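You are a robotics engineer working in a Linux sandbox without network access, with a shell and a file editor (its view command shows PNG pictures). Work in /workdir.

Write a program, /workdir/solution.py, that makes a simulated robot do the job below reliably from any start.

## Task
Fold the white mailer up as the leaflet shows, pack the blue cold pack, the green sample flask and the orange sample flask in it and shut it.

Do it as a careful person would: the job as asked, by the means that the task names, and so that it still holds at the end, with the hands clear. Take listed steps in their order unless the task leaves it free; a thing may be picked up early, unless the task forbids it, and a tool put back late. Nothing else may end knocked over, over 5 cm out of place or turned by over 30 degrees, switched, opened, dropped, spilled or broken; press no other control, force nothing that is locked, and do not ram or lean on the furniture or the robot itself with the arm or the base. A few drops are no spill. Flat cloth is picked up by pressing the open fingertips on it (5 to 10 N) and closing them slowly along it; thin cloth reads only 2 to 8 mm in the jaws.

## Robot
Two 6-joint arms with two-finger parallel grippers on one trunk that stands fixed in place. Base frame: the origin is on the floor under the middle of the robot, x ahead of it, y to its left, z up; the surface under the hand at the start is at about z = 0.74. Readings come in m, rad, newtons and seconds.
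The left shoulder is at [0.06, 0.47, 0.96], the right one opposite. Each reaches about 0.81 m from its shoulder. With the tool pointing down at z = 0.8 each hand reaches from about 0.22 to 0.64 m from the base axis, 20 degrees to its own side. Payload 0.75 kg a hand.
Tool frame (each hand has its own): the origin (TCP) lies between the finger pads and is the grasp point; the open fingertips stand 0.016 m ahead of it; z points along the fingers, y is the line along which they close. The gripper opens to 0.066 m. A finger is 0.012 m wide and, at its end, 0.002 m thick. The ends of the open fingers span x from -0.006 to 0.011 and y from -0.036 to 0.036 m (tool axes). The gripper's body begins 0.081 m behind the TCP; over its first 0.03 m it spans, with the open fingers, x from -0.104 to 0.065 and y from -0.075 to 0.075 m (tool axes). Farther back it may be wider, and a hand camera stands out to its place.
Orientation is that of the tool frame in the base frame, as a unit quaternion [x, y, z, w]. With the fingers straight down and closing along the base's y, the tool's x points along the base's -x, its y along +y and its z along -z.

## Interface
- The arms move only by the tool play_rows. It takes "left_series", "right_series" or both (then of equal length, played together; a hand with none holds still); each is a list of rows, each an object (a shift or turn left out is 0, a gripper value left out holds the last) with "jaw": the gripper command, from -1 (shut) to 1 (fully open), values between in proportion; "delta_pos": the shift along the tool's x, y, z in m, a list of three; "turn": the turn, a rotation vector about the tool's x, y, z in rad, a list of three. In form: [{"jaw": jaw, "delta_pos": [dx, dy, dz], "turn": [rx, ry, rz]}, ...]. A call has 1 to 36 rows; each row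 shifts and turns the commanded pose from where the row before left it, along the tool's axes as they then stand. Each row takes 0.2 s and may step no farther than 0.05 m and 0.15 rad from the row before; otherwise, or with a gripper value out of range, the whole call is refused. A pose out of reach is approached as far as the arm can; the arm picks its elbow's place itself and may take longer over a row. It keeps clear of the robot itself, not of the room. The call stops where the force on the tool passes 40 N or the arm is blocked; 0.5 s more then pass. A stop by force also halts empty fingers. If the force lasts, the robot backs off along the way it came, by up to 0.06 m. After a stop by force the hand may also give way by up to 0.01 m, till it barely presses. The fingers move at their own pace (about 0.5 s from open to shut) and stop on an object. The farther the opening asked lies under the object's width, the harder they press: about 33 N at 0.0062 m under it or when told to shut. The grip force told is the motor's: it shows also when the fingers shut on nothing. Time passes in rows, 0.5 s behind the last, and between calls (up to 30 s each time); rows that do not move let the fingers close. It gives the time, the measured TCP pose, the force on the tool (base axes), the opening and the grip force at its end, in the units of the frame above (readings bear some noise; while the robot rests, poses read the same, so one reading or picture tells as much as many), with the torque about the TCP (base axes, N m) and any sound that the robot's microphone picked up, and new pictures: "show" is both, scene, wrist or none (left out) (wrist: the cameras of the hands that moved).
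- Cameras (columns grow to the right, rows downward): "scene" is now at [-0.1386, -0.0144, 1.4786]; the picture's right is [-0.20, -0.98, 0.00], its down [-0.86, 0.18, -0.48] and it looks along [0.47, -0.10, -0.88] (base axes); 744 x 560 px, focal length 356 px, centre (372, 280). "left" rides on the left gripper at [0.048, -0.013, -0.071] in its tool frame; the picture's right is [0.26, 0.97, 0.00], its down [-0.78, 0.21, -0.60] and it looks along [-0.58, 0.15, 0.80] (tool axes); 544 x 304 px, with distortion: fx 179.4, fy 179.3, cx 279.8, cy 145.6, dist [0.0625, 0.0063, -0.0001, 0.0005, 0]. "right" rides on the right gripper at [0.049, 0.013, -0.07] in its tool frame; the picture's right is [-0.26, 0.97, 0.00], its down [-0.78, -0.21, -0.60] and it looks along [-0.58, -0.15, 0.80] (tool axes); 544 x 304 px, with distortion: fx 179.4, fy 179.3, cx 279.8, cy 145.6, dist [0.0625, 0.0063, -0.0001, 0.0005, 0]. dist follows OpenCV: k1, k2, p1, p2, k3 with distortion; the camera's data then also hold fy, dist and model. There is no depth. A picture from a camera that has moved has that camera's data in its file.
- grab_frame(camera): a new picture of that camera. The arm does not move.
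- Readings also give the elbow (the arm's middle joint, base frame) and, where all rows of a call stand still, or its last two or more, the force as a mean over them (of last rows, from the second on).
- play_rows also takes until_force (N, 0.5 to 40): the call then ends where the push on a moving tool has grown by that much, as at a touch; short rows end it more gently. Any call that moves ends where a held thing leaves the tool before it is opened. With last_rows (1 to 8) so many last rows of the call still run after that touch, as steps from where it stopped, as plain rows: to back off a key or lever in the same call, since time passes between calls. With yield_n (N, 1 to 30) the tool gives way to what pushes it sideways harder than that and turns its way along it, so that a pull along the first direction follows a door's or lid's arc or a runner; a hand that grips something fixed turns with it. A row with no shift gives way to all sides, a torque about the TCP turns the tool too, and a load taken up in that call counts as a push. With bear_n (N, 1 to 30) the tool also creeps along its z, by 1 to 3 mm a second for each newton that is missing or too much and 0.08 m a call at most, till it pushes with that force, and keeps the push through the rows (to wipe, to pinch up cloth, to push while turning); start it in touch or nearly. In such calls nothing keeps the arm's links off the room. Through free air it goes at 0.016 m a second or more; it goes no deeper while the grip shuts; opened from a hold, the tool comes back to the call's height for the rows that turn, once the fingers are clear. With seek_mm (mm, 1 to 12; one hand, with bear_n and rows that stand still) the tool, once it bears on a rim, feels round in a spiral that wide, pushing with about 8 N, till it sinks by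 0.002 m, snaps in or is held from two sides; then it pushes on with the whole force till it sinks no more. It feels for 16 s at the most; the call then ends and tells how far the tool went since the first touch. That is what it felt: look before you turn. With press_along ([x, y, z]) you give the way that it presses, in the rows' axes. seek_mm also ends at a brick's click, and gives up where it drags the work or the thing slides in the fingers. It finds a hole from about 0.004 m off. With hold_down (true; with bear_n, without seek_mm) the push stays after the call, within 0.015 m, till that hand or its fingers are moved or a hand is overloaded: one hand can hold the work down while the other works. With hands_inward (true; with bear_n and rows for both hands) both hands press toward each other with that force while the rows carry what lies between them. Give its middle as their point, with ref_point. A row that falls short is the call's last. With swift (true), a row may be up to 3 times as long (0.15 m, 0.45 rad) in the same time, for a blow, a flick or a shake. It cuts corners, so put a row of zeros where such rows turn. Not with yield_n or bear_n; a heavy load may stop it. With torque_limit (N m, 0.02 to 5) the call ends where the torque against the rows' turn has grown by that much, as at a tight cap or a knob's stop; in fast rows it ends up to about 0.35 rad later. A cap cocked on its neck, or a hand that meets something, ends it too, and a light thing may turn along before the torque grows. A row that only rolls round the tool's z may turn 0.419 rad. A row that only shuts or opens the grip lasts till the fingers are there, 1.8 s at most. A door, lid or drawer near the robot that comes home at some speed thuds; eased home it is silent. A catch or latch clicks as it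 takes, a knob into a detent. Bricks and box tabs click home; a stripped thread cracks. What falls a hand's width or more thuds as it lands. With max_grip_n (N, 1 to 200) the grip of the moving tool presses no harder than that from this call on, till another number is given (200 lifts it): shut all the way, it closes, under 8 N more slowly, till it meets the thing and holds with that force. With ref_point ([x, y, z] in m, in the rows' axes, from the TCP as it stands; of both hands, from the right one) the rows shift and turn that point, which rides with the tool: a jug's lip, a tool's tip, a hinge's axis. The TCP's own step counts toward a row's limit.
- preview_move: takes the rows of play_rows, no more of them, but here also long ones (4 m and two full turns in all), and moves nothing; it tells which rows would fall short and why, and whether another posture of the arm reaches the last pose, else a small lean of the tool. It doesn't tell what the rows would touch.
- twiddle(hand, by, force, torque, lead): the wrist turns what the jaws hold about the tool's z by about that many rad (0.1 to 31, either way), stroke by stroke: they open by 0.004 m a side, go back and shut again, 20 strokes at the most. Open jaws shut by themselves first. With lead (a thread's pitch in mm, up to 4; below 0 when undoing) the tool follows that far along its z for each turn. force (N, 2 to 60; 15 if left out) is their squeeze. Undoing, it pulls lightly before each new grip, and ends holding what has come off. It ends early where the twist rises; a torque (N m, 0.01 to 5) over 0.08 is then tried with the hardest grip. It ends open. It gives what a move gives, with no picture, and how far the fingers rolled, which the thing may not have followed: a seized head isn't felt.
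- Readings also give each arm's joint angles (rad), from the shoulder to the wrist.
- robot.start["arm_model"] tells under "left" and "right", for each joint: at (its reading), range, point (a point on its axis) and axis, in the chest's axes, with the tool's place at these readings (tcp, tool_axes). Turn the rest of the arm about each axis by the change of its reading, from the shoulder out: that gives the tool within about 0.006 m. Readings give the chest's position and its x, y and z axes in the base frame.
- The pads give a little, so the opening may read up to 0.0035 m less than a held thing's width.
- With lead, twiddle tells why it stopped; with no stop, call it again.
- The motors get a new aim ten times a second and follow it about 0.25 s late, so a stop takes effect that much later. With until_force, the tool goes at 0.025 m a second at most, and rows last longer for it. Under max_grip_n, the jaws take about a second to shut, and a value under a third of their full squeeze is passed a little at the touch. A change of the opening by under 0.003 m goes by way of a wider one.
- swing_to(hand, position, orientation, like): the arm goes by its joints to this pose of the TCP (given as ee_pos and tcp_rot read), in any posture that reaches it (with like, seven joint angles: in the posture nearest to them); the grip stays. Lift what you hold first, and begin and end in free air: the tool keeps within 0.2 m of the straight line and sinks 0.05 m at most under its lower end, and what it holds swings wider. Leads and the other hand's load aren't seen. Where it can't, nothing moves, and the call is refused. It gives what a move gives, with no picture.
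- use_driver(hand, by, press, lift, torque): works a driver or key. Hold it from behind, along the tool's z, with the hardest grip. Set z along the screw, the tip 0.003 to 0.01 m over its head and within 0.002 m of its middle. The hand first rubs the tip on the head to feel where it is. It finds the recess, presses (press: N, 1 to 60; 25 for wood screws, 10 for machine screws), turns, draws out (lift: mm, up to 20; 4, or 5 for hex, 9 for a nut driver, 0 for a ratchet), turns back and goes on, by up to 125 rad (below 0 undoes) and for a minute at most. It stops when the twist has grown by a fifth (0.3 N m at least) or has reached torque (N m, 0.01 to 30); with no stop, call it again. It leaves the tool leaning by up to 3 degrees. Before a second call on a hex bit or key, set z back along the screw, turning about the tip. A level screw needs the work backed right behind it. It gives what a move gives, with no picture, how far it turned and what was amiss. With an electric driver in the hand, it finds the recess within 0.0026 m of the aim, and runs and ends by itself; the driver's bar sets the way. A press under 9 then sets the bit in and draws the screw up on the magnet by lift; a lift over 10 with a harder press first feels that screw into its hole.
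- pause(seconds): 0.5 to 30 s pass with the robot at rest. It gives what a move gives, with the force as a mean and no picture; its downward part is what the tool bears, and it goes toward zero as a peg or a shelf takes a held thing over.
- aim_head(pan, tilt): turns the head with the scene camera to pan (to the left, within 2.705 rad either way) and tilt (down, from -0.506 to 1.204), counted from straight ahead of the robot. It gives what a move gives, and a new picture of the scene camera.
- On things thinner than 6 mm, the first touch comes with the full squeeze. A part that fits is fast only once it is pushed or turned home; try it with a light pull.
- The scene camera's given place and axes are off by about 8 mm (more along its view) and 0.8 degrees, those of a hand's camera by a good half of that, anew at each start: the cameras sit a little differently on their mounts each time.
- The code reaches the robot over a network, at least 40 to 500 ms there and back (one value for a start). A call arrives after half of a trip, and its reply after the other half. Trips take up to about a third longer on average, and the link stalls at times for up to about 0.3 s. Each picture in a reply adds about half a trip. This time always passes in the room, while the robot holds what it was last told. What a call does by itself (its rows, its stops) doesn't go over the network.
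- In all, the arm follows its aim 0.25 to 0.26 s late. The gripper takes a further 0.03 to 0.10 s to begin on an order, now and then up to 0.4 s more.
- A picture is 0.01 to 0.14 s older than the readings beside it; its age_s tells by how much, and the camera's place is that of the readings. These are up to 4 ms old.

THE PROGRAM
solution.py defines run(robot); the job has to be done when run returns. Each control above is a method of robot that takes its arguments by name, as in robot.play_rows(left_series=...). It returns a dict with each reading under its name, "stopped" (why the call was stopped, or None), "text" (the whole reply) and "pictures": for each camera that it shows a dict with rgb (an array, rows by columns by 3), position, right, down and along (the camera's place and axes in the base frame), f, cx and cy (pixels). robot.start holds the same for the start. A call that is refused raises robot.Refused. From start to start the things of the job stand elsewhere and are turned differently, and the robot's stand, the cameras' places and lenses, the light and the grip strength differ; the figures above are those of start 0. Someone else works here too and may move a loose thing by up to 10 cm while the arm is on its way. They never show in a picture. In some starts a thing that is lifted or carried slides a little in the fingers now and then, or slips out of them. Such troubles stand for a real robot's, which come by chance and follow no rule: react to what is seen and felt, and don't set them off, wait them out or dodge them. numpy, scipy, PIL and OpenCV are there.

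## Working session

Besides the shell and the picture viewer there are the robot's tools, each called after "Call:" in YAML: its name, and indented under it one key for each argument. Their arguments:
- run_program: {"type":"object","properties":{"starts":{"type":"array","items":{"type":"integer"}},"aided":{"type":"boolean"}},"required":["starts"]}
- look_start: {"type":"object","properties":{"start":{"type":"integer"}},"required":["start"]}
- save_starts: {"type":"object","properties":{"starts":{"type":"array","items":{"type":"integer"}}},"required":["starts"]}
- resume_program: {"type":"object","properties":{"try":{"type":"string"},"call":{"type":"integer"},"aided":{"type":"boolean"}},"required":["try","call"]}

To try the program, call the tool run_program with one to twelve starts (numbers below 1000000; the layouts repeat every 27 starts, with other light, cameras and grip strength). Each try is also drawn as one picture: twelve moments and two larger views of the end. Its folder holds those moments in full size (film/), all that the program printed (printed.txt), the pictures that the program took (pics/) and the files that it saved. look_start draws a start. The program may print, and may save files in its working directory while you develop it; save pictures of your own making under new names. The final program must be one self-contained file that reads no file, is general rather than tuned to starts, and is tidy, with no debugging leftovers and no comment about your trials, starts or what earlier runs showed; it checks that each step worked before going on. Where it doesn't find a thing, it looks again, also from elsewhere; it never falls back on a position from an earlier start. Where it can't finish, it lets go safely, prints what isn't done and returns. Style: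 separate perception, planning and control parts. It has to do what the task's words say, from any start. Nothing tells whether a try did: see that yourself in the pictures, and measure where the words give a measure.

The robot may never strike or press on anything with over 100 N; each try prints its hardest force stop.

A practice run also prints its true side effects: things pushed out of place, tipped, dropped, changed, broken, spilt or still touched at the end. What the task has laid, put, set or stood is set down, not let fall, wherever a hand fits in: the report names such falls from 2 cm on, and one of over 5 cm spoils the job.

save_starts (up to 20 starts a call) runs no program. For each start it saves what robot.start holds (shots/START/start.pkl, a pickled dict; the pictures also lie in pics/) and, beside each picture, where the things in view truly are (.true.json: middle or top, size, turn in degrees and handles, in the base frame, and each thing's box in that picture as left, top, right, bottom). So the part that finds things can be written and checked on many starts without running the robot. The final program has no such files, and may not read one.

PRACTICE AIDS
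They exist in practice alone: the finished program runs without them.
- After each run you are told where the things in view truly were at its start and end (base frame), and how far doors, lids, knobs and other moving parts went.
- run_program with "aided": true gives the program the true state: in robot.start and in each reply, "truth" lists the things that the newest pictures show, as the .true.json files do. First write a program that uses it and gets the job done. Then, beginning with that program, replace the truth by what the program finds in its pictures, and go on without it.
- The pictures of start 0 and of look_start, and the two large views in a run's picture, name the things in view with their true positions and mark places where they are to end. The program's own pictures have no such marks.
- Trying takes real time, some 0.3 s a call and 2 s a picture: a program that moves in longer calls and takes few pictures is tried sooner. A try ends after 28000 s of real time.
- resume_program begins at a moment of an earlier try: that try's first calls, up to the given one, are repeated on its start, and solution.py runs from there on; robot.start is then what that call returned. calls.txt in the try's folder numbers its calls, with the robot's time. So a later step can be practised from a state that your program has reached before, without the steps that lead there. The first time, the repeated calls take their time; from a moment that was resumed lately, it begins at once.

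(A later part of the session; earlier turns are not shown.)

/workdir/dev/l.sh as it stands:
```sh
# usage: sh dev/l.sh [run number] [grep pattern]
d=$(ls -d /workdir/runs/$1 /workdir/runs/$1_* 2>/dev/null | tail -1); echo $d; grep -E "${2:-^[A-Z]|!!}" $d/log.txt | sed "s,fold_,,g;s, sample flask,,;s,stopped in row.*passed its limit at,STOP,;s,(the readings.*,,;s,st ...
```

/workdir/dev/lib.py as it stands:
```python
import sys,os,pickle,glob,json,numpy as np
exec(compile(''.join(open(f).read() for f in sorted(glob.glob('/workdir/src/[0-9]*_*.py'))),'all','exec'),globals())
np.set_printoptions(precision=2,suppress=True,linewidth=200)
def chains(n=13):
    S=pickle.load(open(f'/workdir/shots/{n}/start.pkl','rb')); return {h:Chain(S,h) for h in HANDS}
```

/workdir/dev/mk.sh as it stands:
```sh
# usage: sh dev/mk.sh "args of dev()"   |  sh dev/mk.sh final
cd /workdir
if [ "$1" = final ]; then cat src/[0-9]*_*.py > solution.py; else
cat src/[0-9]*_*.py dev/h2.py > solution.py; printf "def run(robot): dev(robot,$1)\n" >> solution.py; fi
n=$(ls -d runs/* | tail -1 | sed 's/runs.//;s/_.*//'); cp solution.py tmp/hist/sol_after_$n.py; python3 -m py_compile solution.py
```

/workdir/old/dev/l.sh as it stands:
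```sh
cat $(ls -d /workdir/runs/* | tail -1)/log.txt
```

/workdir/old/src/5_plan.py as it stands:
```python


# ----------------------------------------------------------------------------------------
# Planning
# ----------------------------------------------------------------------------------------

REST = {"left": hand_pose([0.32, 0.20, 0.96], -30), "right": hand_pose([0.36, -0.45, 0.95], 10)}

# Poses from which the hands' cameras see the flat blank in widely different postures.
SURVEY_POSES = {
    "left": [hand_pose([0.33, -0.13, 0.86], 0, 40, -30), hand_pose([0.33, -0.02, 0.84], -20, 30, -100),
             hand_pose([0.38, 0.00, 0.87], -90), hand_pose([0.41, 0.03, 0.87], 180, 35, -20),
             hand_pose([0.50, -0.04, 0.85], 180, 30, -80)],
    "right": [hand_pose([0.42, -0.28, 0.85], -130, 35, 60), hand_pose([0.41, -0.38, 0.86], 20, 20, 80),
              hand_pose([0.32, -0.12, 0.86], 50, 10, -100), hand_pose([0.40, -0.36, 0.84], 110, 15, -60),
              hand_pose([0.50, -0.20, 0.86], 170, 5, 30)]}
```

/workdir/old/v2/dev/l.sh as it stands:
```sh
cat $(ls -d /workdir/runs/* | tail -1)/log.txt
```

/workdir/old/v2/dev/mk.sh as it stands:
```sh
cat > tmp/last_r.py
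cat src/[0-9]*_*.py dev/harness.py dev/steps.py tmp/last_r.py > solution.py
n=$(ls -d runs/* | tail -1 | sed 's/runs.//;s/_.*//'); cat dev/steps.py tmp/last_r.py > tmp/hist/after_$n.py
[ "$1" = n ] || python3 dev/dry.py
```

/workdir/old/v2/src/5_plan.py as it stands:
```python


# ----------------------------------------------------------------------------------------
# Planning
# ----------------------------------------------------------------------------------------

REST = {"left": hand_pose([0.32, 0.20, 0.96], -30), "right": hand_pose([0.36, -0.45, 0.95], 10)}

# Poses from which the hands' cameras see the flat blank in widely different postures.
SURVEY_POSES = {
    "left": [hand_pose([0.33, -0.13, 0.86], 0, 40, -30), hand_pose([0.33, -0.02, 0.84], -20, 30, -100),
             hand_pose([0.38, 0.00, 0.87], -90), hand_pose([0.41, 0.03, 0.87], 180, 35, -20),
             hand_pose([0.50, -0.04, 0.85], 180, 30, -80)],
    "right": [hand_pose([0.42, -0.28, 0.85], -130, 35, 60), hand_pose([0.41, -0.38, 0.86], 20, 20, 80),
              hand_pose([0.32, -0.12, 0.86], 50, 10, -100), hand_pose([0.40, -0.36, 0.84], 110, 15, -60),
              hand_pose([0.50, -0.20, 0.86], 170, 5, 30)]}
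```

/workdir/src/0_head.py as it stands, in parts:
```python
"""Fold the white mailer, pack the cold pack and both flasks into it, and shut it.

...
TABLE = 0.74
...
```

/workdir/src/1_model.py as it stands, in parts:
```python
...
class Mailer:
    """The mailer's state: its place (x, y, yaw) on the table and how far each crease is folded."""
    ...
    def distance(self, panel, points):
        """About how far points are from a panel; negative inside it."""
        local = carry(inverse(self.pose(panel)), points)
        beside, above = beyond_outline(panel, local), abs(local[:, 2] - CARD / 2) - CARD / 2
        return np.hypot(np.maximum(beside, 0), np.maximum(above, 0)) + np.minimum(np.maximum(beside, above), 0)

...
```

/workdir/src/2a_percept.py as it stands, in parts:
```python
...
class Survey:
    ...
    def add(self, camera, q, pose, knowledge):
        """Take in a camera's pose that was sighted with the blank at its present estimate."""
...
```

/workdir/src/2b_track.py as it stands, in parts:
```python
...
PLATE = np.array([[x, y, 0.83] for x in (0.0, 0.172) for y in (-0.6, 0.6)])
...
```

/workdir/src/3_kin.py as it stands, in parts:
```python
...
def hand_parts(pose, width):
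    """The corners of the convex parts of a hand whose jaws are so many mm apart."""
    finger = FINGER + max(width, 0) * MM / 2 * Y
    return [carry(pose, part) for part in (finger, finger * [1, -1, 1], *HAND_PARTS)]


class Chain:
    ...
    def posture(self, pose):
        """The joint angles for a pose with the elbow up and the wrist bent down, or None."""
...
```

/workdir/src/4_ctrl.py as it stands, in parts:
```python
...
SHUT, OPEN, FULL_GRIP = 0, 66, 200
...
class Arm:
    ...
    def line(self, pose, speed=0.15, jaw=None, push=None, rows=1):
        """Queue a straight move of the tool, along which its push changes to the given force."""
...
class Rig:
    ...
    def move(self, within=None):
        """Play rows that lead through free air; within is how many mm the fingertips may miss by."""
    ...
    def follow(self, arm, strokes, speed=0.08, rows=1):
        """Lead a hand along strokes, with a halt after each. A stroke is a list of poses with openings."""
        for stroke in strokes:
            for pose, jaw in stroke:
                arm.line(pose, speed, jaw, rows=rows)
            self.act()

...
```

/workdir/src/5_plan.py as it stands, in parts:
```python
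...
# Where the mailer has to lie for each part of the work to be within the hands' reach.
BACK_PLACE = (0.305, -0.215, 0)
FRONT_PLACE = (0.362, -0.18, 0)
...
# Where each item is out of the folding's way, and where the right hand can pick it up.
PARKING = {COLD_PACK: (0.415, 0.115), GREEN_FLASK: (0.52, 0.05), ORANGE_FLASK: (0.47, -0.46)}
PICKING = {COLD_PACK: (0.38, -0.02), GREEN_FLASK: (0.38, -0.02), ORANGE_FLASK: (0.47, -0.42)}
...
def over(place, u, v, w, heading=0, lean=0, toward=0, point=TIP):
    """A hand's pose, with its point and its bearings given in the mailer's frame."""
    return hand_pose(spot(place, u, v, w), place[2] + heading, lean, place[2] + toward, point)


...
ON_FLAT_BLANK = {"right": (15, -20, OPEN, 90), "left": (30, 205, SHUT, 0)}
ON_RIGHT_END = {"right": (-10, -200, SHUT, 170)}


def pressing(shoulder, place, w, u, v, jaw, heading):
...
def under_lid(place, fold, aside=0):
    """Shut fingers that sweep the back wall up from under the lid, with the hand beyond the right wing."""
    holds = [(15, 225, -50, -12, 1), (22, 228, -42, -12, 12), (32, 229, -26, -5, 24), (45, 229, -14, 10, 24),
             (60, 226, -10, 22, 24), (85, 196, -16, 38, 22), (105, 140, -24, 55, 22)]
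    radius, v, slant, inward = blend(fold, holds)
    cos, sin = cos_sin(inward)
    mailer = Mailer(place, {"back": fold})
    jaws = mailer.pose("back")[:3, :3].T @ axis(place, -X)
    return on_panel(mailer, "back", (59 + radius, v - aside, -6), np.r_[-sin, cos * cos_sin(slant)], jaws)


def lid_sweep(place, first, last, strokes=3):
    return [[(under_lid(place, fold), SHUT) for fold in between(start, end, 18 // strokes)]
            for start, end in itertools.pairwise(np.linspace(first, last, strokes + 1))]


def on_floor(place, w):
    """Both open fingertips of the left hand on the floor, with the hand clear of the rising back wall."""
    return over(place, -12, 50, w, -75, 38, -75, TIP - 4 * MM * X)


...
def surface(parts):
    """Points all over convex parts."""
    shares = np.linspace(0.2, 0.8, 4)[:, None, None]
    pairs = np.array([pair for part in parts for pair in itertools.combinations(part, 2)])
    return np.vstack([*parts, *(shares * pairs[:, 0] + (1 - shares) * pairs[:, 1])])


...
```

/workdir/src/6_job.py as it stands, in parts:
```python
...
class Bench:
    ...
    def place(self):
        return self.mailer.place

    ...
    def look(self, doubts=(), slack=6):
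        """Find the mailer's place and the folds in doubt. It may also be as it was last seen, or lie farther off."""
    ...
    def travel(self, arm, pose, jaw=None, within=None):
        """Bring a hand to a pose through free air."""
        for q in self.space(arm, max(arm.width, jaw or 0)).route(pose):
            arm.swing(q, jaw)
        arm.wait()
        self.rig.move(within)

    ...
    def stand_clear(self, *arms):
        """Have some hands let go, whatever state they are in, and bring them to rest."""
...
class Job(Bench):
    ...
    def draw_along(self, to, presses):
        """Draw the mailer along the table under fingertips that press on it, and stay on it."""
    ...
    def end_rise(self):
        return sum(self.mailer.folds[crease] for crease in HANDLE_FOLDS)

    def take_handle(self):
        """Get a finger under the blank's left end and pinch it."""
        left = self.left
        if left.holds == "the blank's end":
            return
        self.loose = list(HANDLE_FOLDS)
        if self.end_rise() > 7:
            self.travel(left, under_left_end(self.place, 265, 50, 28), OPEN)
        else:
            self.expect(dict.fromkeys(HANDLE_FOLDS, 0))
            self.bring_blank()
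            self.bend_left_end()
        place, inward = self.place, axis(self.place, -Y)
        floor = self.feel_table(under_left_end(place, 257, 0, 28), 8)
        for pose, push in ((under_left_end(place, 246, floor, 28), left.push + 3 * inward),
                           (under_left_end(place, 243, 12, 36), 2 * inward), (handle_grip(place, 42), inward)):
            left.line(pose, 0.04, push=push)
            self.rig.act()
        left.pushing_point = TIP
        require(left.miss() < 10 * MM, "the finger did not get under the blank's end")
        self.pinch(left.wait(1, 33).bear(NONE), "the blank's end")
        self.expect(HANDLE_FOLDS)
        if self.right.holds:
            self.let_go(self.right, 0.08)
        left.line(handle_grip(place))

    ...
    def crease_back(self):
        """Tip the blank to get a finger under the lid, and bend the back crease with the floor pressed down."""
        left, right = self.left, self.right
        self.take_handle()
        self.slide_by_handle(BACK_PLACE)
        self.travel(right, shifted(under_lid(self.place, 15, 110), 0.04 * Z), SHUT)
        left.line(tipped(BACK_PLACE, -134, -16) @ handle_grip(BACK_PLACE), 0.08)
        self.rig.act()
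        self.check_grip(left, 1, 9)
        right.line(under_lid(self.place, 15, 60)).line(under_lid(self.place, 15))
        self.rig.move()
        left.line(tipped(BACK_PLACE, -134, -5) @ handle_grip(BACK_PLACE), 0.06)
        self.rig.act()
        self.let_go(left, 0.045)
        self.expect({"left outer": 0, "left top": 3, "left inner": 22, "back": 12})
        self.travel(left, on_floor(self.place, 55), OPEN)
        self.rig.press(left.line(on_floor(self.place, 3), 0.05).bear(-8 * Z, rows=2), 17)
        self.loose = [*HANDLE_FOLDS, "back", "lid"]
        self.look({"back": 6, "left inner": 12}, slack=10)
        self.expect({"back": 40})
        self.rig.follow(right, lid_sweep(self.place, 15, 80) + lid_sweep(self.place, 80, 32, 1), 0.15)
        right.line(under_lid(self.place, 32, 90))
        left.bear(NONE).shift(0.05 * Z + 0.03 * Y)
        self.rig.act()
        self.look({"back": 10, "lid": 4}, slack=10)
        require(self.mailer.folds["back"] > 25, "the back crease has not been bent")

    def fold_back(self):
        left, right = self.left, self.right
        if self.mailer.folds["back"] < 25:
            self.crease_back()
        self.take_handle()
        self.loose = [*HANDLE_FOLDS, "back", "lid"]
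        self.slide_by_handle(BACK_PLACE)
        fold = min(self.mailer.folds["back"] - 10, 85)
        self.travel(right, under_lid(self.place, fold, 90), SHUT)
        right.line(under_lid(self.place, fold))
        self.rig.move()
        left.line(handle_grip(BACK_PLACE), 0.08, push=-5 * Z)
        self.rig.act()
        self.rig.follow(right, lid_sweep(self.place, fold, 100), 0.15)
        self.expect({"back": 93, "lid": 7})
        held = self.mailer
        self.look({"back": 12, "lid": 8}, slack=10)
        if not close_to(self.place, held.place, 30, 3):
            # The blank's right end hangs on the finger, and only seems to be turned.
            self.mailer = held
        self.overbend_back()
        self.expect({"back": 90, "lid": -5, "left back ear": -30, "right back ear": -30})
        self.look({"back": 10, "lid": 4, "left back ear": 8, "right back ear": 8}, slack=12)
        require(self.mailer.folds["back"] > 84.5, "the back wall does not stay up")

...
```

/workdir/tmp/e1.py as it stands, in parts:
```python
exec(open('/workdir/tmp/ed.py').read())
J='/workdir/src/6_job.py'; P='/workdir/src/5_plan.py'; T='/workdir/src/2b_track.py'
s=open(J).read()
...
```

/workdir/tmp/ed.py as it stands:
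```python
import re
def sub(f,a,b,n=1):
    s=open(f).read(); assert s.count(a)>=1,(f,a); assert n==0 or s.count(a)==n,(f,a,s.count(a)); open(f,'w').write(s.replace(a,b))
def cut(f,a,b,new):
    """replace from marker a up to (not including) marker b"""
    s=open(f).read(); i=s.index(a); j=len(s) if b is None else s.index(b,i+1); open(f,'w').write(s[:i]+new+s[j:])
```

```bash
cd /workdir; cat > tmp/e2.py <<'E'
exec(open('/workdir/tmp/ed.py').read())
J='/workdir/src/6_job.py'; P='/workdir/src/5_plan.py'
sub(P,'''    holds = [(15, 225, -50, -12, 1), (22, 228, -42, -12, 12), (32, 229, -26, -5, 24), (45, 229, -14, 10, 24),
             (60, 226, -10, 22, 24), (85, 196, -16, 38, 22), (105, 140, -24, 55, 22)]''','''    holds = [(15, 225, -50, -12, 1), (22, 226, -48, -12, 12), (32, 226, -46, -5, 24), (45, 226, -44, 10, 24),
             (60, 220, -42, 22, 24), (85, 192, -34, 38, 22), (105, 140, -24, 55, 22)]''')
sub(P,'over(place, -12, 50, w, -75, 38, -75,','over(place, -15, 52, w, -74, 38, -74,')
sub(P,'''ON_RIGHT_END = {"right": (-10, -200, SHUT, 170)}
''','''ON_RIGHT_END = {"right": (-10, -200, SHUT, 170)}
ON_BOTH_ENDS = {**ON_RIGHT_END, "left": (-15, 130, SHUT, 0)}
''')
sub(J,'''        self.rig.follow(right, lid_sweep(self.place, 15, 80) + lid_sweep(self.place, 80, 32, 1), 0.15)
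        right.line(under_lid(self.place, 32, 90))
        left.bear''','''        self.rig.follow(right, lid_sweep(self.place, 15, 94) + lid_sweep(self.place, 94, 34, 1), 0.15)
        left.bear''')
sub(J,'''        fold = min(self.mailer.folds["back"] - 10, 85)
        self.travel(right, under_lid(self.place, fold, 90), SHUT)
        right.line(under_lid(self.place, fold))
        self.rig.move()
''','''        fold = min(self.mailer.folds["back"] - 8, 85)
        self.travel(right, under_lid(self.place, fold), SHUT)
''')
sub(J,'''        if self.end_rise() > 7:
            self.travel(left, under_left_end''','''        if self.end_rise() > 7:
            if self.place[2] > 9:
                self.draw_along(BACK_PLACE, ON_BOTH_ENDS)
                self.stand_clear(left, self.right)
                self.look()
            self.travel(left, under_left_end''')
E
python3 tmp/e2.py; cat > tmp/t2.py <<'E'
exec(open('/workdir/dev/lib.py').read())
C=chains(); c=C['right']
for dp in [(0,0,0),(.012,.01,6),(.012,-.012,0),(.008,-.012,-5),(-.012,.01,5),(.02,.015,10),(0,0,-6)]:
    P=np.add(BACK_PLACE,dp); o=[]
    for f in (15,22,28,34,40,50,60,75,85,94,100):
        pose=under_lid(P,f); q=c.posture(pose)
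        if q is None: o.append('  --  ')
        else: o.append(f'{q[2]:.2f}/{min((q-c.limits[:,0]).min(),(c.limits[:,1]-q).min()):.1f}')
    print(dp,*o, 'aside', [c.posture(under_lid(P,15,a)) is not None for a in (60,110)])
P=BACK_PLACE
for f in (15,22,28,34,40,50,60,75,85,94,100):
    pts=surface(hand_parts(under_lid(P,f),0)); m=Mailer(P,{'back':f}); print(f,{p:round(m.distance(p,pts).min()*1e3) for p in ('lid','flap','right wing','right back ear')},'low',round((pts[:,2].min()-TABLE)*1e3),'xmax',round(pts[:,0].max(),3))
pts=surface(hand_parts(on_floor(P,3),66)); m=Mailer(P,{'back':94,'lid':7}); print({p:round(m.distance(p,pts).min()*1e3) for p in ('back','lid','flap','left back ear','left wing')},round(np.maximum(pts[:,0]-PLATE[-1,0],pts[:,2]-PLATE[-1,2]).min()*1e3))
for dp in [(0,0,0),(.015,-.015,0),(-.015,.015,5),(0,0,5),(0,0,-5)]: print(dp,[None if (q:=C['left'].posture(on_floor(np.add(P,dp),w))) is None else q[[2,4]].round(2) for w in (3,55)])
E
python3 tmp/t2.py
```

```text
(0, 0, 0) 1.22/0.1 1.08/0.1 0.98/0.1 0.94/0.1 0.98/0.2 1.08/0.3 1.21/0.3 1.45/0.3 1.59/0.4 1.67/0.5 1.72/0.6 aside [True, True]
(0.012, 0.01, 6)   --     --     --     --     --   0.72/0.1 0.91/0.2 1.23/0.3 1.39/0.3 1.49/0.4 1.55/0.5 aside [False, False]
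(0.012, -0.012, 0) 1.13/0.1 0.99/0.1 0.87/0.1 0.82/0.1 0.87/0.1 0.99/0.2 1.13/0.3 1.39/0.3 1.53/0.4 1.62/0.5 1.68/0.5 aside [False, False]
(0.008, -0.012, -5) 1.31/0.2 1.18/0.2 1.09/0.2 1.05/0.2 1.09/0.2 1.18/0.3 1.30/0.3 1.52/0.4 1.65/0.4 1.73/0.5 1.77/0.6 aside [True, True]
(-0.012, 0.01, 5) 1.14/0.1 1.00/0.1 0.89/0.1 0.84/0.1 0.89/0.1 1.00/0.2 1.14/0.3 1.40/0.3 1.54/0.4 1.63/0.5 1.68/0.5 aside [False, False]
(0.02, 0.015, 10)   --     --     --     --     --     --   0.63/0.1 1.06/0.2 1.25/0.3 1.37/0.3 1.43/0.4 aside [False, False]
(0, 0, -6) 1.39/0.2 1.27/0.2 1.19/0.2 1.15/0.3 1.19/0.3 1.27/0.4 1.37/0.4 1.58/0.4 1.70/0.5 1.78/0.6 1.81/0.6 aside [True, True]
15 {'lid': 16, 'flap': -1, 'right wing': 10, 'right back ear': 78} low 12 xmax 0.655
22 {'lid': 22, 'flap': -1, 'right wing': 24, 'right back ear': 100} low 45 xmax 0.664
28 {'lid': 25, 'flap': -1, 'right wing': 31, 'right back ear': 115} low 66 xmax 0.667
34 {'lid': 30, 'flap': -1, 'right wing': 32, 'right back ear': 127} low 86 xmax 0.663
40 {'lid': 31, 'flap': -1, 'right wing': 32, 'right back ear': 130} low 100 xmax 0.657
50 {'lid': 30, 'flap': -1, 'right wing': 29, 'right back ear': 136} low 123 xmax 0.646
60 {'lid': 26, 'flap': -1, 'right wing': 26, 'right back ear': 133} low 144 xmax 0.628
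75 {'lid': 10, 'flap': 3, 'right wing': 18, 'right back ear': 117} low 157 xmax 0.586
85 {'lid': 4, 'flap': 4, 'right wing': 18, 'right back ear': 111} low 160 xmax 0.558
94 {'lid': 4, 'flap': 11, 'right wing': 20, 'right back ear': 92} low 149 xmax 0.537
100 {'lid': 4, 'flap': 20, 'right wing': 24, 'right back ear': 76} low 141 xmax 0.523
{'back': 14, 'lid': 15, 'flap': 19, 'left back ear': 10, 'left wing': 3} 21
(0, 0, 0) [array([1.12, 0.36]), array([1.13, 0.45])]
(0.015, -0.015, 0) [array([0.96, 0.45]), array([0.98, 0.53])]
(-0.015, 0.015, 5) [array([1.25, 0.29]), array([1.27, 0.38])]
(0, 0, 5) [array([1.12, 0.36]), array([1.14, 0.44])]
(0, 0, -5) [array([1.1, 0.4]), array([1.12, 0.48])]
```

```bash
cd /workdir; sed -i 's/^BACK_PLACE = (0.305, -0.215, 0)/BACK_PLACE = (0.303, -0.213, -6)/' src/5_plan.py; python3 tmp/t2.py | cut -c1-150; nproc; for s in $(seq 0 26); do (timeout 500 python3 dev/dry.py $s 5 > tmp/dry_$s.txt 2>&1 &) ; if [ $((s % 4)) = 3 ]; then sleep 16; fi; done; sleep 20; for s in $(seq 0 26); do echo $s $(grep -c 'S END' tmp/dry_$s.txt) $(grep -E '^(T|X|R|I)' tmp/dry_$s.txt | cut -c1-60 | sed 's/I drag the //;s/ sample flask//;s/ cold pack//;s/(.*//' | tr '\n' ';'); done
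```

```text
(0, 0, 0) 1.40/0.2 1.29/0.2 1.20/0.2 1.17/0.3 1.20/0.3 1.28/0.4 1.39/0.4 1.59/0.4 1.71/0.5 1.78/0.6 1.82/0.6 aside [True, True]
(0.012, 0.01, 6) 1.15/0.1 1.00/0.1 0.89/0.1 0.84/0.1 0.89/0.1 1.00/0.2 1.13/0.3 1.39/0.4 1.53/0.4 1.61/0.5 1.66/0.5 aside [True, False]
(0.012, -0.012, 0) 1.32/0.2 1.20/0.2 1.11/0.2 1.07/0.2 1.11/0.2 1.20/0.3 1.31/0.4 1.53/0.4 1.66/0.4 1.74/0.5 1.78/0.6 aside [True, True]
(0.008, -0.012, -5) 1.48/0.2 1.37/0.3 1.30/0.3 1.26/0.3 1.30/0.3 1.37/0.4 1.47/0.4 1.66/0.5 1.77/0.5 1.84/0.6 1.87/0.7 aside [True, True]
(-0.012, 0.01, 5) 1.33/0.2 1.21/0.2 1.12/0.2 1.09/0.2 1.12/0.3 1.21/0.3 1.32/0.4 1.54/0.4 1.67/0.5 1.74/0.5 1.78/0.6 aside [True, True]
(0.02, 0.015, 10)   --     --     --     --     --   0.74/0.1 0.93/0.2 1.23/0.3 1.39/0.3 1.49/0.4 1.54/0.5 aside [False, False]
(0, 0, -6) 1.55/0.3 1.46/0.3 1.38/0.3 1.35/0.3 1.38/0.4 1.45/0.4 1.54/0.5 1.72/0.5 1.83/0.6 1.89/0.6 1.91/0.7 aside [True, True]
15 {'lid': 16, 'flap': -1, 'right wing': 10, 'right back ear': 78} low 12 xmax 0.637
22 {'lid': 22, 'flap': -1, 'right wing': 24, 'right back ear': 100} low 45 xmax 0.645
28 {'lid': 25, 'flap': -1, 'right wing': 31, 'right back ear': 115} low 66 xmax 0.649
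34 {'lid': 30, 'flap': -1, 'right wing': 32, 'right back ear': 127} low 86 xmax 0.647
40 {'lid': 31, 'flap': -1, 'right wing': 32, 'right back ear': 130} low 100 xmax 0.637
50 {'lid': 30, 'flap': -1, 'right wing': 29, 'right back ear': 136} low 123 xmax 0.617
60 {'lid': 26, 'flap': -1, 'right wing': 26, 'right back ear': 133} low 144 xmax 0.601
75 {'lid': 10, 'flap': 3, 'right wing': 18, 'right back ear': 117} low 157 xmax 0.562
85 {'lid': 4, 'flap': 4, 'right wing': 18, 'right back ear': 111} low 160 xmax 0.536
94 {'lid': 4, 'flap': 11, 'right wing': 20, 'right back ear': 92} low 149 xmax 0.518
100 {'lid': 4, 'flap': 20, 'right wing': 24, 'right back ear': 76} low 141 xmax 0.507
{'back': 14, 'lid': 15, 'flap': 19, 'left back ear': 10, 'left wing': 3} 32
(0, 0, 0) [array([1.12, 0.39]), array([1.13, 0.48])]
(0.015, -0.015, 0) [array([0.96, 0.48]), array([0.97, 0.56])]
(-0.015, 0.015, 5) [array([1.27, 0.29]), array([1.28, 0.38])]
(0, 0, 5) [array([1.14, 0.36]), array([1.15, 0.44])]
(0, 0, -5) [array([1.08, 0.45]), array([1.1 , 0.53])]
2
0 1 blue left ;green left ;orange right ;
1 1 blue left ;orange right ;
2 1 blue left ;
3 1 blue left ;orange right ;
4 1 blue left ;orange right ;
5 1 blue left ;orange right ;
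6 1 blue left ;orange right ;
7 1 blue left ;green right ;orange right ;
8 1 blue left ;orange right ;
9 1 blue left ;orange right ;
10 1 blue left ;orange right ;
11 1 blue left ;green left ;orange right ;
12 0
13 0
14 0
15 0
16 0
17 0
18 0
19 0
20 0
21 0
22 0
23 0
24 0
25 0
26 0
```

```bash
cd /workdir; sed -i 's/ORANGE_FLASK: (0.47, -0.46)}/ORANGE_FLASK: (0.465, -0.47)}/' src/5_plan.py; while pgrep -f dev/dry.py >/dev/null; do sleep 3; done; for s in $(seq 12 26); do echo $s $(grep -c 'S END' tmp/dry_$s.txt) $(grep -E '^(T|X|R|I)' tmp/dry_$s.txt | cut -c1-60 | sed 's/I drag the //;s/ sample flask//;s/ cold pack//;s/(.*//' | tr '\n' ';'); done; sh dev/mk.sh "stop=5,watch=('crease_back',)"
```

```text
12 1 blue left ;orange right ;
13 1 blue left ;orange right ;
14 1 blue left ;orange right ;
15 1 blue left ;orange right ;
16 1 orange right ;
17 1
18 1 blue left ;orange right ;
19 1 blue left ;orange right ;
20 1 blue left ;orange right ;
21 1 blue left ;
22 1 blue left ;orange right ;
23 1 blue left ;orange right ;
24 1 blue left ;
25 1 blue left ;orange right ;
26 1 blue left ;green right ;orange right ;
```

Call:
run_program:
  starts: [28,36,39,34]
  aided: true

```text
start 28: the program ran to its end; ended at 273 s after 136 calls; force stops 0; side effects: sample box front is still touched; picture: runs/112_start28/film.png
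truly, at the start (base frame, m): white mailer middle [0.264, -0.191, 0.741], turned -86.0 degrees; blue cold pack middle [0.332, 0.105, 0.748], turned 13.0 degrees; white mailer inside top [0.268, -0.191, 0.743], turned -86.0 degrees; green sample flask middle [0.582, 0.0, 0.749], turned -74.0 degrees; orange sample flask middle [0.471, -0.399, 0.749], turned -113.0 degrees; white mailer right back ear middle [0.368, -0.3, 0.741], turned to 0.0 degrees (shut 90.0, open 0.0); white mailer right wall top middle [0.277, -0.362, 0.741], turned to 0.0 degrees (shut 90.0, open 0.0); white mailer right outer wall middle [0.274, -0.322, 0.741], turned to -0.0 degrees (shut 90.0, open 0.0); white mailer right inner wall middle [0.28, -0.402, 0.741], turned to 0.0 degrees (shut 90.0, open 0.0); white mailer right lid wing middle [0.463, -0.286, 0.741], turned to 0.0 degrees (shut 90.0, open 0.0); white mailer left inner wall middle [0.248, 0.02, 0.741], turned to 0.0 degrees (shut 90.0, open 0.0); white mailer left wall top middle [0.251, -0.02, 0.741], turned to 0.0 degrees (shut 90.0, open 0.0); white mailer back wall middle [0.36, -0.184, 0.741], turned to -0.0 degrees (shut 90.0, open 0.0); white mailer left outer wall middle [0.254, -0.06, 0.741], turned to -0.0 degrees (shut 90.0, open 0.0); white mailer left back ear middle [0.35, -0.068, 0.741], turned to 0.0 degrees (shut 90.0, open 0.0); white mailer lid middle [0.455, -0.176, 0.741], turned to -0.0 degrees (shut 90.0, open 0.0)
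truly, at the end (base frame, m): white mailer middle [0.35, -0.188, 0.741], turned -92.0 degrees; blue cold pack middle [0.415, 0.114, 0.748], turned 13.0 degrees; white mailer inside top [0.354, -0.189, 0.743], turned -92.0 degrees; green sample flask middle [0.582, 0.0, 0.749], turned -74.0 degrees; orange sample flask middle [0.472, -0.47, 0.749], turned -113.0 degrees; white mailer right front ear middle [0.286, -0.302, 0.778], turned to 0.6 degrees (shut 90.0, open 0.0); white mailer front wall middle [0.291, -0.186, 0.779], turned to 89.9 degrees (shut 90.0, open 0.0); white mailer left inner wall middle [0.358, 0.022, 0.753], turned to 17.7 degrees (shut 90.0, open 0.0); white mailer right outer wall middle [0.344, -0.319, 0.742], turned to 0.4 degrees (shut 90.0, open 0.0); white mailer left wall top middle [0.357, -0.017, 0.742], turned to 0.3 degrees (shut 90.0, open 0.0); white mailer right wall top middle [0.343, -0.36, 0.742], turned to -0.2 degrees (shut 90.0, open 0.0); white mailer back wall middle [0.411, -0.191, 0.779], turned to 86.8 degrees (shut 90.0, open 0.0); white mailer right back ear middle [0.417, -0.305, 0.777], turned to -25.2 degrees (shut 90.0, open 0.0); white mailer left outer wall middle [0.355, -0.057, 0.742], turned to 0.0 degrees (shut 90.0, open 0.0); white mailer right lid wing middle [0.418, -0.301, 0.873], turned to -0.7 degrees (shut 90.0, open 0.0); white mailer left front ear middle [0.296, -0.07, 0.778], turned to 1.0 degrees (shut 90.0, open 0.0)
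truly, parts that move: white mailer right back ear turns from 90 (shut) to 0 (open) degrees: 0 at the start, -69.4 to 0.2 on the way, -25.2 at the end; white mailer right wall top turns from 90 (shut) to 0 (open) degrees: 0 at the start, -0.2 to 0 on the way, -0.2 at the end; white mailer right outer wall turns from 90 (shut) to 0 (open) degrees: -0 at the start, -0.1 to 1.3 on the way, 0.4 at the end; white mailer right inner wall turns from 90 (shut) to 0 (open) degrees: 0 at the start, -0.1 to 0 on the way, -0.1 at the end; white mailer right lid wing turns from 90 (shut) to 0 (open) degrees: 0 at the start, -8.5 to 4.7 on the way, -0.7 at the end; white mailer left inner wall turns from 90 (shut) to 0 (open) degrees: 0 at the start, -0.1 to 38.3 on the way, 17.7 at the end; white mailer left wall top turns from 90 (shut) to 0 (open) degrees: 0 at the start, -0.4 to 11 on the way, 0.3 at the end; white mailer back wall turns from 90 (shut) to 0 (open) degrees: -0 at the start, -0.7 to 160.1 on the way, 86.8 at the end

start 36: the program ran to its end; ended at 243 s after 142 calls; force stops 0; side effects: sample box front is still touched; picture: runs/112_start36/film.png
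truly, at the start (base frame, m): white mailer middle [0.305, -0.212, 0.741], turned -81.0 degrees; blue cold pack middle [0.386, 0.087, 0.748], turned -21.0 degrees; white mailer inside top [0.309, -0.211, 0.743], turned -81.0 degrees; green sample flask middle [0.511, 0.047, 0.749], turned -105.0 degrees; orange sample flask middle [0.444, -0.449, 0.749], turned -114.0 degrees; white mailer right outer wall middle [0.325, -0.341, 0.741], turned to -0.0 degrees (shut 90.0, open 0.0); white mailer right back ear middle [0.417, -0.312, 0.741], turned to 0.0 degrees (shut 90.0, open 0.0); white mailer right wall top middle [0.331, -0.381, 0.741], turned to 0.0 degrees (shut 90.0, open 0.0); white mailer right inner wall middle [0.337, -0.421, 0.741], turned to 0.0 degrees (shut 90.0, open 0.0); white mailer back wall middle [0.401, -0.197, 0.741], turned to -0.0 degrees (shut 90.0, open 0.0); white mailer right front ear middle [0.229, -0.341, 0.741], turned to -0.0 degrees (shut 90.0, open 0.0); white mailer right lid wing middle [0.511, -0.291, 0.741], turned to 0.0 degrees (shut 90.0, open 0.0); white mailer front wall middle [0.21, -0.226, 0.741], turned to -0.0 degrees (shut 90.0, open 0.0); white mailer lid middle [0.494, -0.182, 0.741], turned to -0.0 degrees (shut 90.0, open 0.0); white mailer left inner wall middle [0.273, -0.002, 0.741], turned to 0.0 degrees (shut 90.0, open 0.0); white mailer left wall top middle [0.279, -0.042, 0.741], turned to 0.0 degrees (shut 90.0, open 0.0)
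truly, at the end (base frame, m): white mailer middle [0.355, -0.183, 0.743], turned -91.0 degrees; blue cold pack middle [0.413, 0.117, 0.748], turned -21.0 degrees; white mailer inside top [0.359, -0.183, 0.744], turned -91.0 degrees; green sample flask middle [0.511, 0.047, 0.749], turned -105.0 degrees; orange sample flask middle [0.469, -0.467, 0.749], turned -114.0 degrees; white mailer right front ear middle [0.295, -0.299, 0.78], turned to 0.6 degrees (shut 90.0, open 0.0); white mailer front wall middle [0.296, -0.182, 0.78], turned to 89.4 degrees (shut 90.0, open 0.0); white mailer left inner wall middle [0.358, 0.026, 0.755], turned to 20.1 degrees (shut 90.0, open 0.0); white mailer right outer wall middle [0.354, -0.314, 0.744], turned to 0.4 degrees (shut 90.0, open 0.0); white mailer left wall top middle [0.357, -0.011, 0.742], turned to 0.3 degrees (shut 90.0, open 0.0); white mailer back wall middle [0.417, -0.184, 0.78], turned to 86.2 degrees (shut 90.0, open 0.0); white mailer right back ear middle [0.427, -0.298, 0.779], turned to -24.9 degrees (shut 90.0, open 0.0); white mailer left outer wall middle [0.357, -0.052, 0.742], turned to 0.6 degrees (shut 90.0, open 0.0); white mailer left front ear middle [0.298, -0.066, 0.778], turned to 1.1 degrees (shut 90.0, open 0.0); white mailer right lid wing middle [0.429, -0.293, 0.874], turned to -1.2 degrees (shut 90.0, open 0.0); white mailer left back ear middle [0.429, -0.07, 0.777], turned to -24.8 degrees (shut 90.0, open 0.0)
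truly, parts that move: white mailer right outer wall turns from 90 (shut) to 0 (open) degrees: -0 at the start, -1.2 to 0.6 on the way, 0.4 at the end; white mailer right back ear turns from 90 (shut) to 0 (open) degrees: 0 at the start, -69.9 to 0 on the way, -24.9 at the end; white mailer right wall top turns from 90 (shut) to 0 (open) degrees: 0 at the start, -0.2 to 0 on the way, -0.2 at the end; white mailer right inner wall turns from 90 (shut) to 0 (open) degrees: 0 at the start, -0.2 to 0 on the way, -0.2 at the end; white mailer back wall turns from 90 (shut) to 0 (open) degrees: -0 at the start, -1 to 160.5 on the way, 86.2 at the end; white mailer right front ear turns from 90 (shut) to 0 (open) degrees: -0 at the start, -0 to 0.7 on the way, 0.6 at the end; white mailer right lid wing turns from 90 (shut) to 0 (open) degrees: 0 at the start, -1.2 to 4.6 on the way, -1.2 at the end; white mailer front wall turns from 90 (shut) to 0 (open) degrees: -0 at the start, -0 to 89.4 on the way, 89.4 at the end

start 39: the program ran to its end; ended at 312 s after 151 calls; force stops 0; side effects: none; picture: runs/112_start39/film.png
truly, at the start (base frame, m): white mailer middle [0.283, -0.229, 0.741], turned -101.0 degrees; blue cold pack middle [0.413, 0.09, 0.748], turned 28.0 degrees; white mailer inside top [0.287, -0.229, 0.743], turned -101.0 degrees; green sample flask middle [0.537, 0.027, 0.749], turned -93.0 degrees; orange sample flask middle [0.542, -0.462, 0.749], turned -80.0 degrees; white mailer left inner wall middle [0.322, -0.02, 0.741], turned to 0.0 degrees (shut 90.0, open 0.0); white mailer left wall top middle [0.315, -0.06, 0.741], turned to 0.0 degrees (shut 90.0, open 0.0); white mailer left outer wall middle [0.307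, -0.1, 0.741], turned to -0.0 degrees (shut 90.0, open 0.0); white mailer left front ear middle [0.211, -0.096, 0.741], turned to -0.0 degrees (shut 90.0, open 0.0); white mailer left back ear middle [0.398, -0.132, 0.741], turned to 0.0 degrees (shut 90.0, open 0.0); white mailer front wall middle [0.188, -0.211, 0.741], turned to -0.0 degrees (shut 90.0, open 0.0); white mailer right wall top middle [0.251, -0.397, 0.741], turned to 0.0 degrees (shut 90.0, open 0.0); white mailer right outer wall middle [0.258, -0.357, 0.741], turned to -0.0 degrees (shut 90.0, open 0.0); white mailer right back ear middle [0.355, -0.361, 0.741], turned to 0.0 degrees (shut 90.0, open 0.0); white mailer left lid wing middle [0.491, -0.156, 0.741], turned to 0.0 degrees (shut 90.0, open 0.0); yellow cream spout middle [0.291, 0.262, 0.76], turned -55.0 degrees
truly, at the end (base frame, m): white mailer middle [0.341, -0.21, 0.775], turned -85.0 degrees; blue cold pack middle [0.413, 0.115, 0.748], turned 28.0 degrees; white mailer inside top [0.345, -0.21, 0.774], turned -85.0 degrees; green sample flask middle [0.537, 0.027, 0.749], turned -93.0 degrees; orange sample flask middle [0.477, -0.466, 0.749], turned -80.0 degrees; white mailer right inner wall middle [0.361, -0.421, 0.775], turned to -0.1 degrees (shut 90.0, open 0.0); white mailer right wall top middle [0.358, -0.381, 0.775], turned to -0.1 degrees (shut 90.0, open 0.0); white mailer right front ear middle [0.274, -0.333, 0.828], turned to 0.4 degrees (shut 90.0, open 0.0); white mailer right outer wall middle [0.354, -0.34, 0.775], turned to 0.5 degrees (shut 90.0, open 0.0); yellow cream spout middle [0.291, 0.262, 0.76], turned -55.0 degrees; white mailer right back ear middle [0.437, -0.318, 0.742], turned to -0.0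 degrees (shut 90.0, open 0.0); white mailer left inner wall middle [0.329, -0.001, 0.786], turned to 21.4 degrees (shut 90.0, open 0.0); white mailer front wall middle [0.262, -0.217, 0.829], turned to 0.8 degrees (shut 90.0, open 0.0); milk tank middle [0.525, 0.29, 0.782], turned -90.0 degrees; white mailer right lid wing middle [0.532, -0.303, 0.742], turned to 0.5 degrees (shut 90.0, open 0.0); orange float middle [0.325, 0.415, 0.75], turned -90.0 degrees
truly, parts that move: white mailer left inner wall turns from 90 (shut) to 0 (open) degrees: 0 at the start, 0 to 49 on the way, 21.4 at the end; white mailer left wall top turns from 90 (shut) to 0 (open) degrees: 0 at the start, -0.2 to 11.7 on the way, 0.6 at the end; white mailer left outer wall turns from 90 (shut) to 0 (open) degrees: -0 at the start, -0.5 to 8.3 on the way, -0.1 at the end; white mailer left front ear turns from 90 (shut) to 0 (open) degrees: -0 at the start, -0 to 1.5 on the way, 1.1 at the end; white mailer left back ear turns from 90 (shut) to 0 (open) degrees: 0 at the start, 0 to 3.4 on the way, 1 at the end; white mailer front wall turns from 90 (shut) to 0 (open) degrees: -0 at the start, -0 to 2 on the way, 0.8 at the end; white mailer right wall top turns from 90 (shut) to 0 (open) degrees: 0 at the start, -0.1 to 0 on the way, -0.1 at the end; white mailer right outer wall turns from 90 (shut) to 0 (open) degrees: -0 at the start, -0 to 0.5 on the way, 0.5 at the end
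FAILED fold up the back wall the left hand has no proper hold of the blank's end

start 34: the program ran to its end; ended at 301 s after 175 calls; force stops 1, the hardest at 40 N; side effects: sample box front is still touched; picture: runs/112_start34/film.png
truly, at the start (base frame, m): white mailer middle [0.264, -0.211, 0.741], turned -109.0 degrees; blue cold pack middle [0.339, 0.108, 0.748], turned 8.0 degrees; white mailer inside top [0.268, -0.212, 0.743], turned -109.0 degrees; green sample flask middle [0.528, -0.074, 0.749], turned -98.0 degrees; orange sample flask middle [0.515, -0.454, 0.749], turned -75.0 degrees; white mailer left inner wall middle [0.332, -0.01, 0.741], turned to 0.0 degrees (shut 90.0, open 0.0); white mailer left wall top middle [0.319, -0.048, 0.741], turned to 0.0 degrees (shut 90.0, open 0.0); white mailer left outer wall middle [0.306, -0.087, 0.741], turned to -0.0 degrees (shut 90.0, open 0.0); white mailer left front ear middle [0.211, -0.07, 0.741], turned to -0.0 degrees (shut 90.0, open 0.0); white mailer left back ear middle [0.392, -0.131, 0.741], turned to 0.0 degrees (shut 90.0, open 0.0); white mailer right back ear middle [0.318, -0.352, 0.741], turned to 0.0 degrees (shut 90.0, open 0.0); white mailer right outer wall middle [0.223, -0.335, 0.741], turned to -0.0 degrees (shut 90.0, open 0.0); white mailer right wall top middle [0.21, -0.374, 0.741], turned to 0.0 degrees (shut 90.0, open 0.0); white mailer front wall middle [0.173, -0.18, 0.741], turned to -0.0 degrees (shut 90.0, open 0.0); white mailer right inner wall middle [0.197, -0.412, 0.741], turned to 0.0 degrees (shut 90.0, open 0.0); white mailer right lid wing middle [0.411, -0.376, 0.741], turned to 0.0 degrees (shut 90.0, open 0.0)
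truly, at the end (base frame, m): white mailer middle [0.351, -0.19, 0.742], turned -92.0 degrees; blue cold pack middle [0.417, 0.11, 0.748], turned 8.0 degrees; white mailer inside top [0.355, -0.19, 0.744], turned -92.0 degrees; green sample flask middle [0.524, 0.044, 0.749], turned -97.0 degrees; orange sample flask middle [0.467, -0.479, 0.749], turned -75.0 degrees; white mailer right front ear middle [0.288, -0.304, 0.779], turned to 0.4 degrees (shut 90.0, open 0.0); white mailer front wall middle [0.292, -0.188, 0.779], turned to 89.8 degrees (shut 90.0, open 0.0); white mailer left inner wall middle [0.359, 0.019, 0.755], turned to 21.2 degrees (shut 90.0, open 0.0); white mailer right outer wall middle [0.346, -0.321, 0.743], turned to 0.3 degrees (shut 90.0, open 0.0); white mailer left wall top middle [0.358, -0.018, 0.742], turned to 0.4 degrees (shut 90.0, open 0.0); white mailer back wall middle [0.413, -0.192, 0.78], turned to 85.9 degrees (shut 90.0, open 0.0); white mailer right back ear middle [0.419, -0.307, 0.778], turned to -24.5 degrees (shut 90.0, open 0.0); white mailer left outer wall middle [0.356, -0.059, 0.742], turned to 0.5 degrees (shut 90.0, open 0.0); white mailer left front ear middle [0.297, -0.071, 0.777], turned to 1.1 degrees (shut 90.0, open 0.0); white mailer left back ear middle [0.428, -0.079, 0.777], turned to -24.5 degrees (shut 90.0, open 0.0); white mailer left lid wing middle [0.431, -0.082, 0.872], turned to -0.9 degrees (shut 90.0, open 0.0)
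truly, parts that move: white mailer left inner wall turns from 90 (shut) to 0 (open) degrees: 0 at the start, -1 to 49.7 on the way, 21.2 at the end; white mailer left wall top turns from 90 (shut) to 0 (open) degrees: 0 at the start, -1 to 10.8 on the way, 0.4 at the end; white mailer left outer wall turns from 90 (shut) to 0 (open) degrees: -0 at the start, -1.7 to 9.2 on the way, 0.5 at the end; white mailer left front ear turns from 90 (shut) to 0 (open) degrees: -0 at the start, -0 to 1.3 on the way, 1.1 at the end; white mailer left back ear turns from 90 (shut) to 0 (open) degrees: 0 at the start, -69.5 to 0.5 on the way, -24.5 at the end; white mailer right back ear turns from 90 (shut) to 0 (open) degrees: 0 at the start, -69.5 to 0.3 on the way, -24.5 at the end; white mailer right outer wall turns from 90 (shut) to 0 (open) degrees: -0 at the start, -0.1 to 0.4 on the way, 0.3 at the end; white mailer right wall top turns from 90 (shut) to 0 (open) degrees: 0 at the start, -0.2 to 0 on the way, -0.2 at the end
```

```bash
cd /workdir; ls src dev; wc -l src/*.py; sh dev/l.sh 112_start39 '^T|STOP|S END' 200 | head -80
```

```text
dev:
design.py
dry.py
exp_lib.py
fingfit.py
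flatfit.py
h2.py
harness.py
hd.sh
items.py
kin.py
l.sh
layouts.pkl
lib.py
lib0.py
mis.py
mk.sh
mont.py
off.py
pan.py
relook.py
seg.sh
sheet.py
shots.py
steps.py
w.sh

src:
0_head.py
1_model.py
2a_percept.py
2b_track.py
3_kin.py
4_ctrl.py
5_plan.py
6_job.py
   118 src/0_head.py
   168 src/1_model.py
   205 src/2a_percept.py
   203 src/2b_track.py
    99 src/3_kin.py
   260 src/4_ctrl.py
   396 src/5_plan.py
   812 src/6_job.py
  2261 total
/workdir/runs/112_start39
T #102 TROUBLE back>slide_by_handle: the blank has slipped in the fingers
T #107 TROUBLE look: the mailer does not look as it should
T #123 TROUBLE crease_back>take_handle>pinch>check_grip: the left hand has no proper hold of the blank's end
T #135 TROUBLE crease_back>take_handle>pinch>check_grip: the left hand has no proper hold of the blank's end
T #147 TROUBLE crease_back>take_handle>pinch>check_grip: the left hand has no proper hold of the blank's end
T FAILED fold up the back wall the left hand has no proper hold of the blank's end
```

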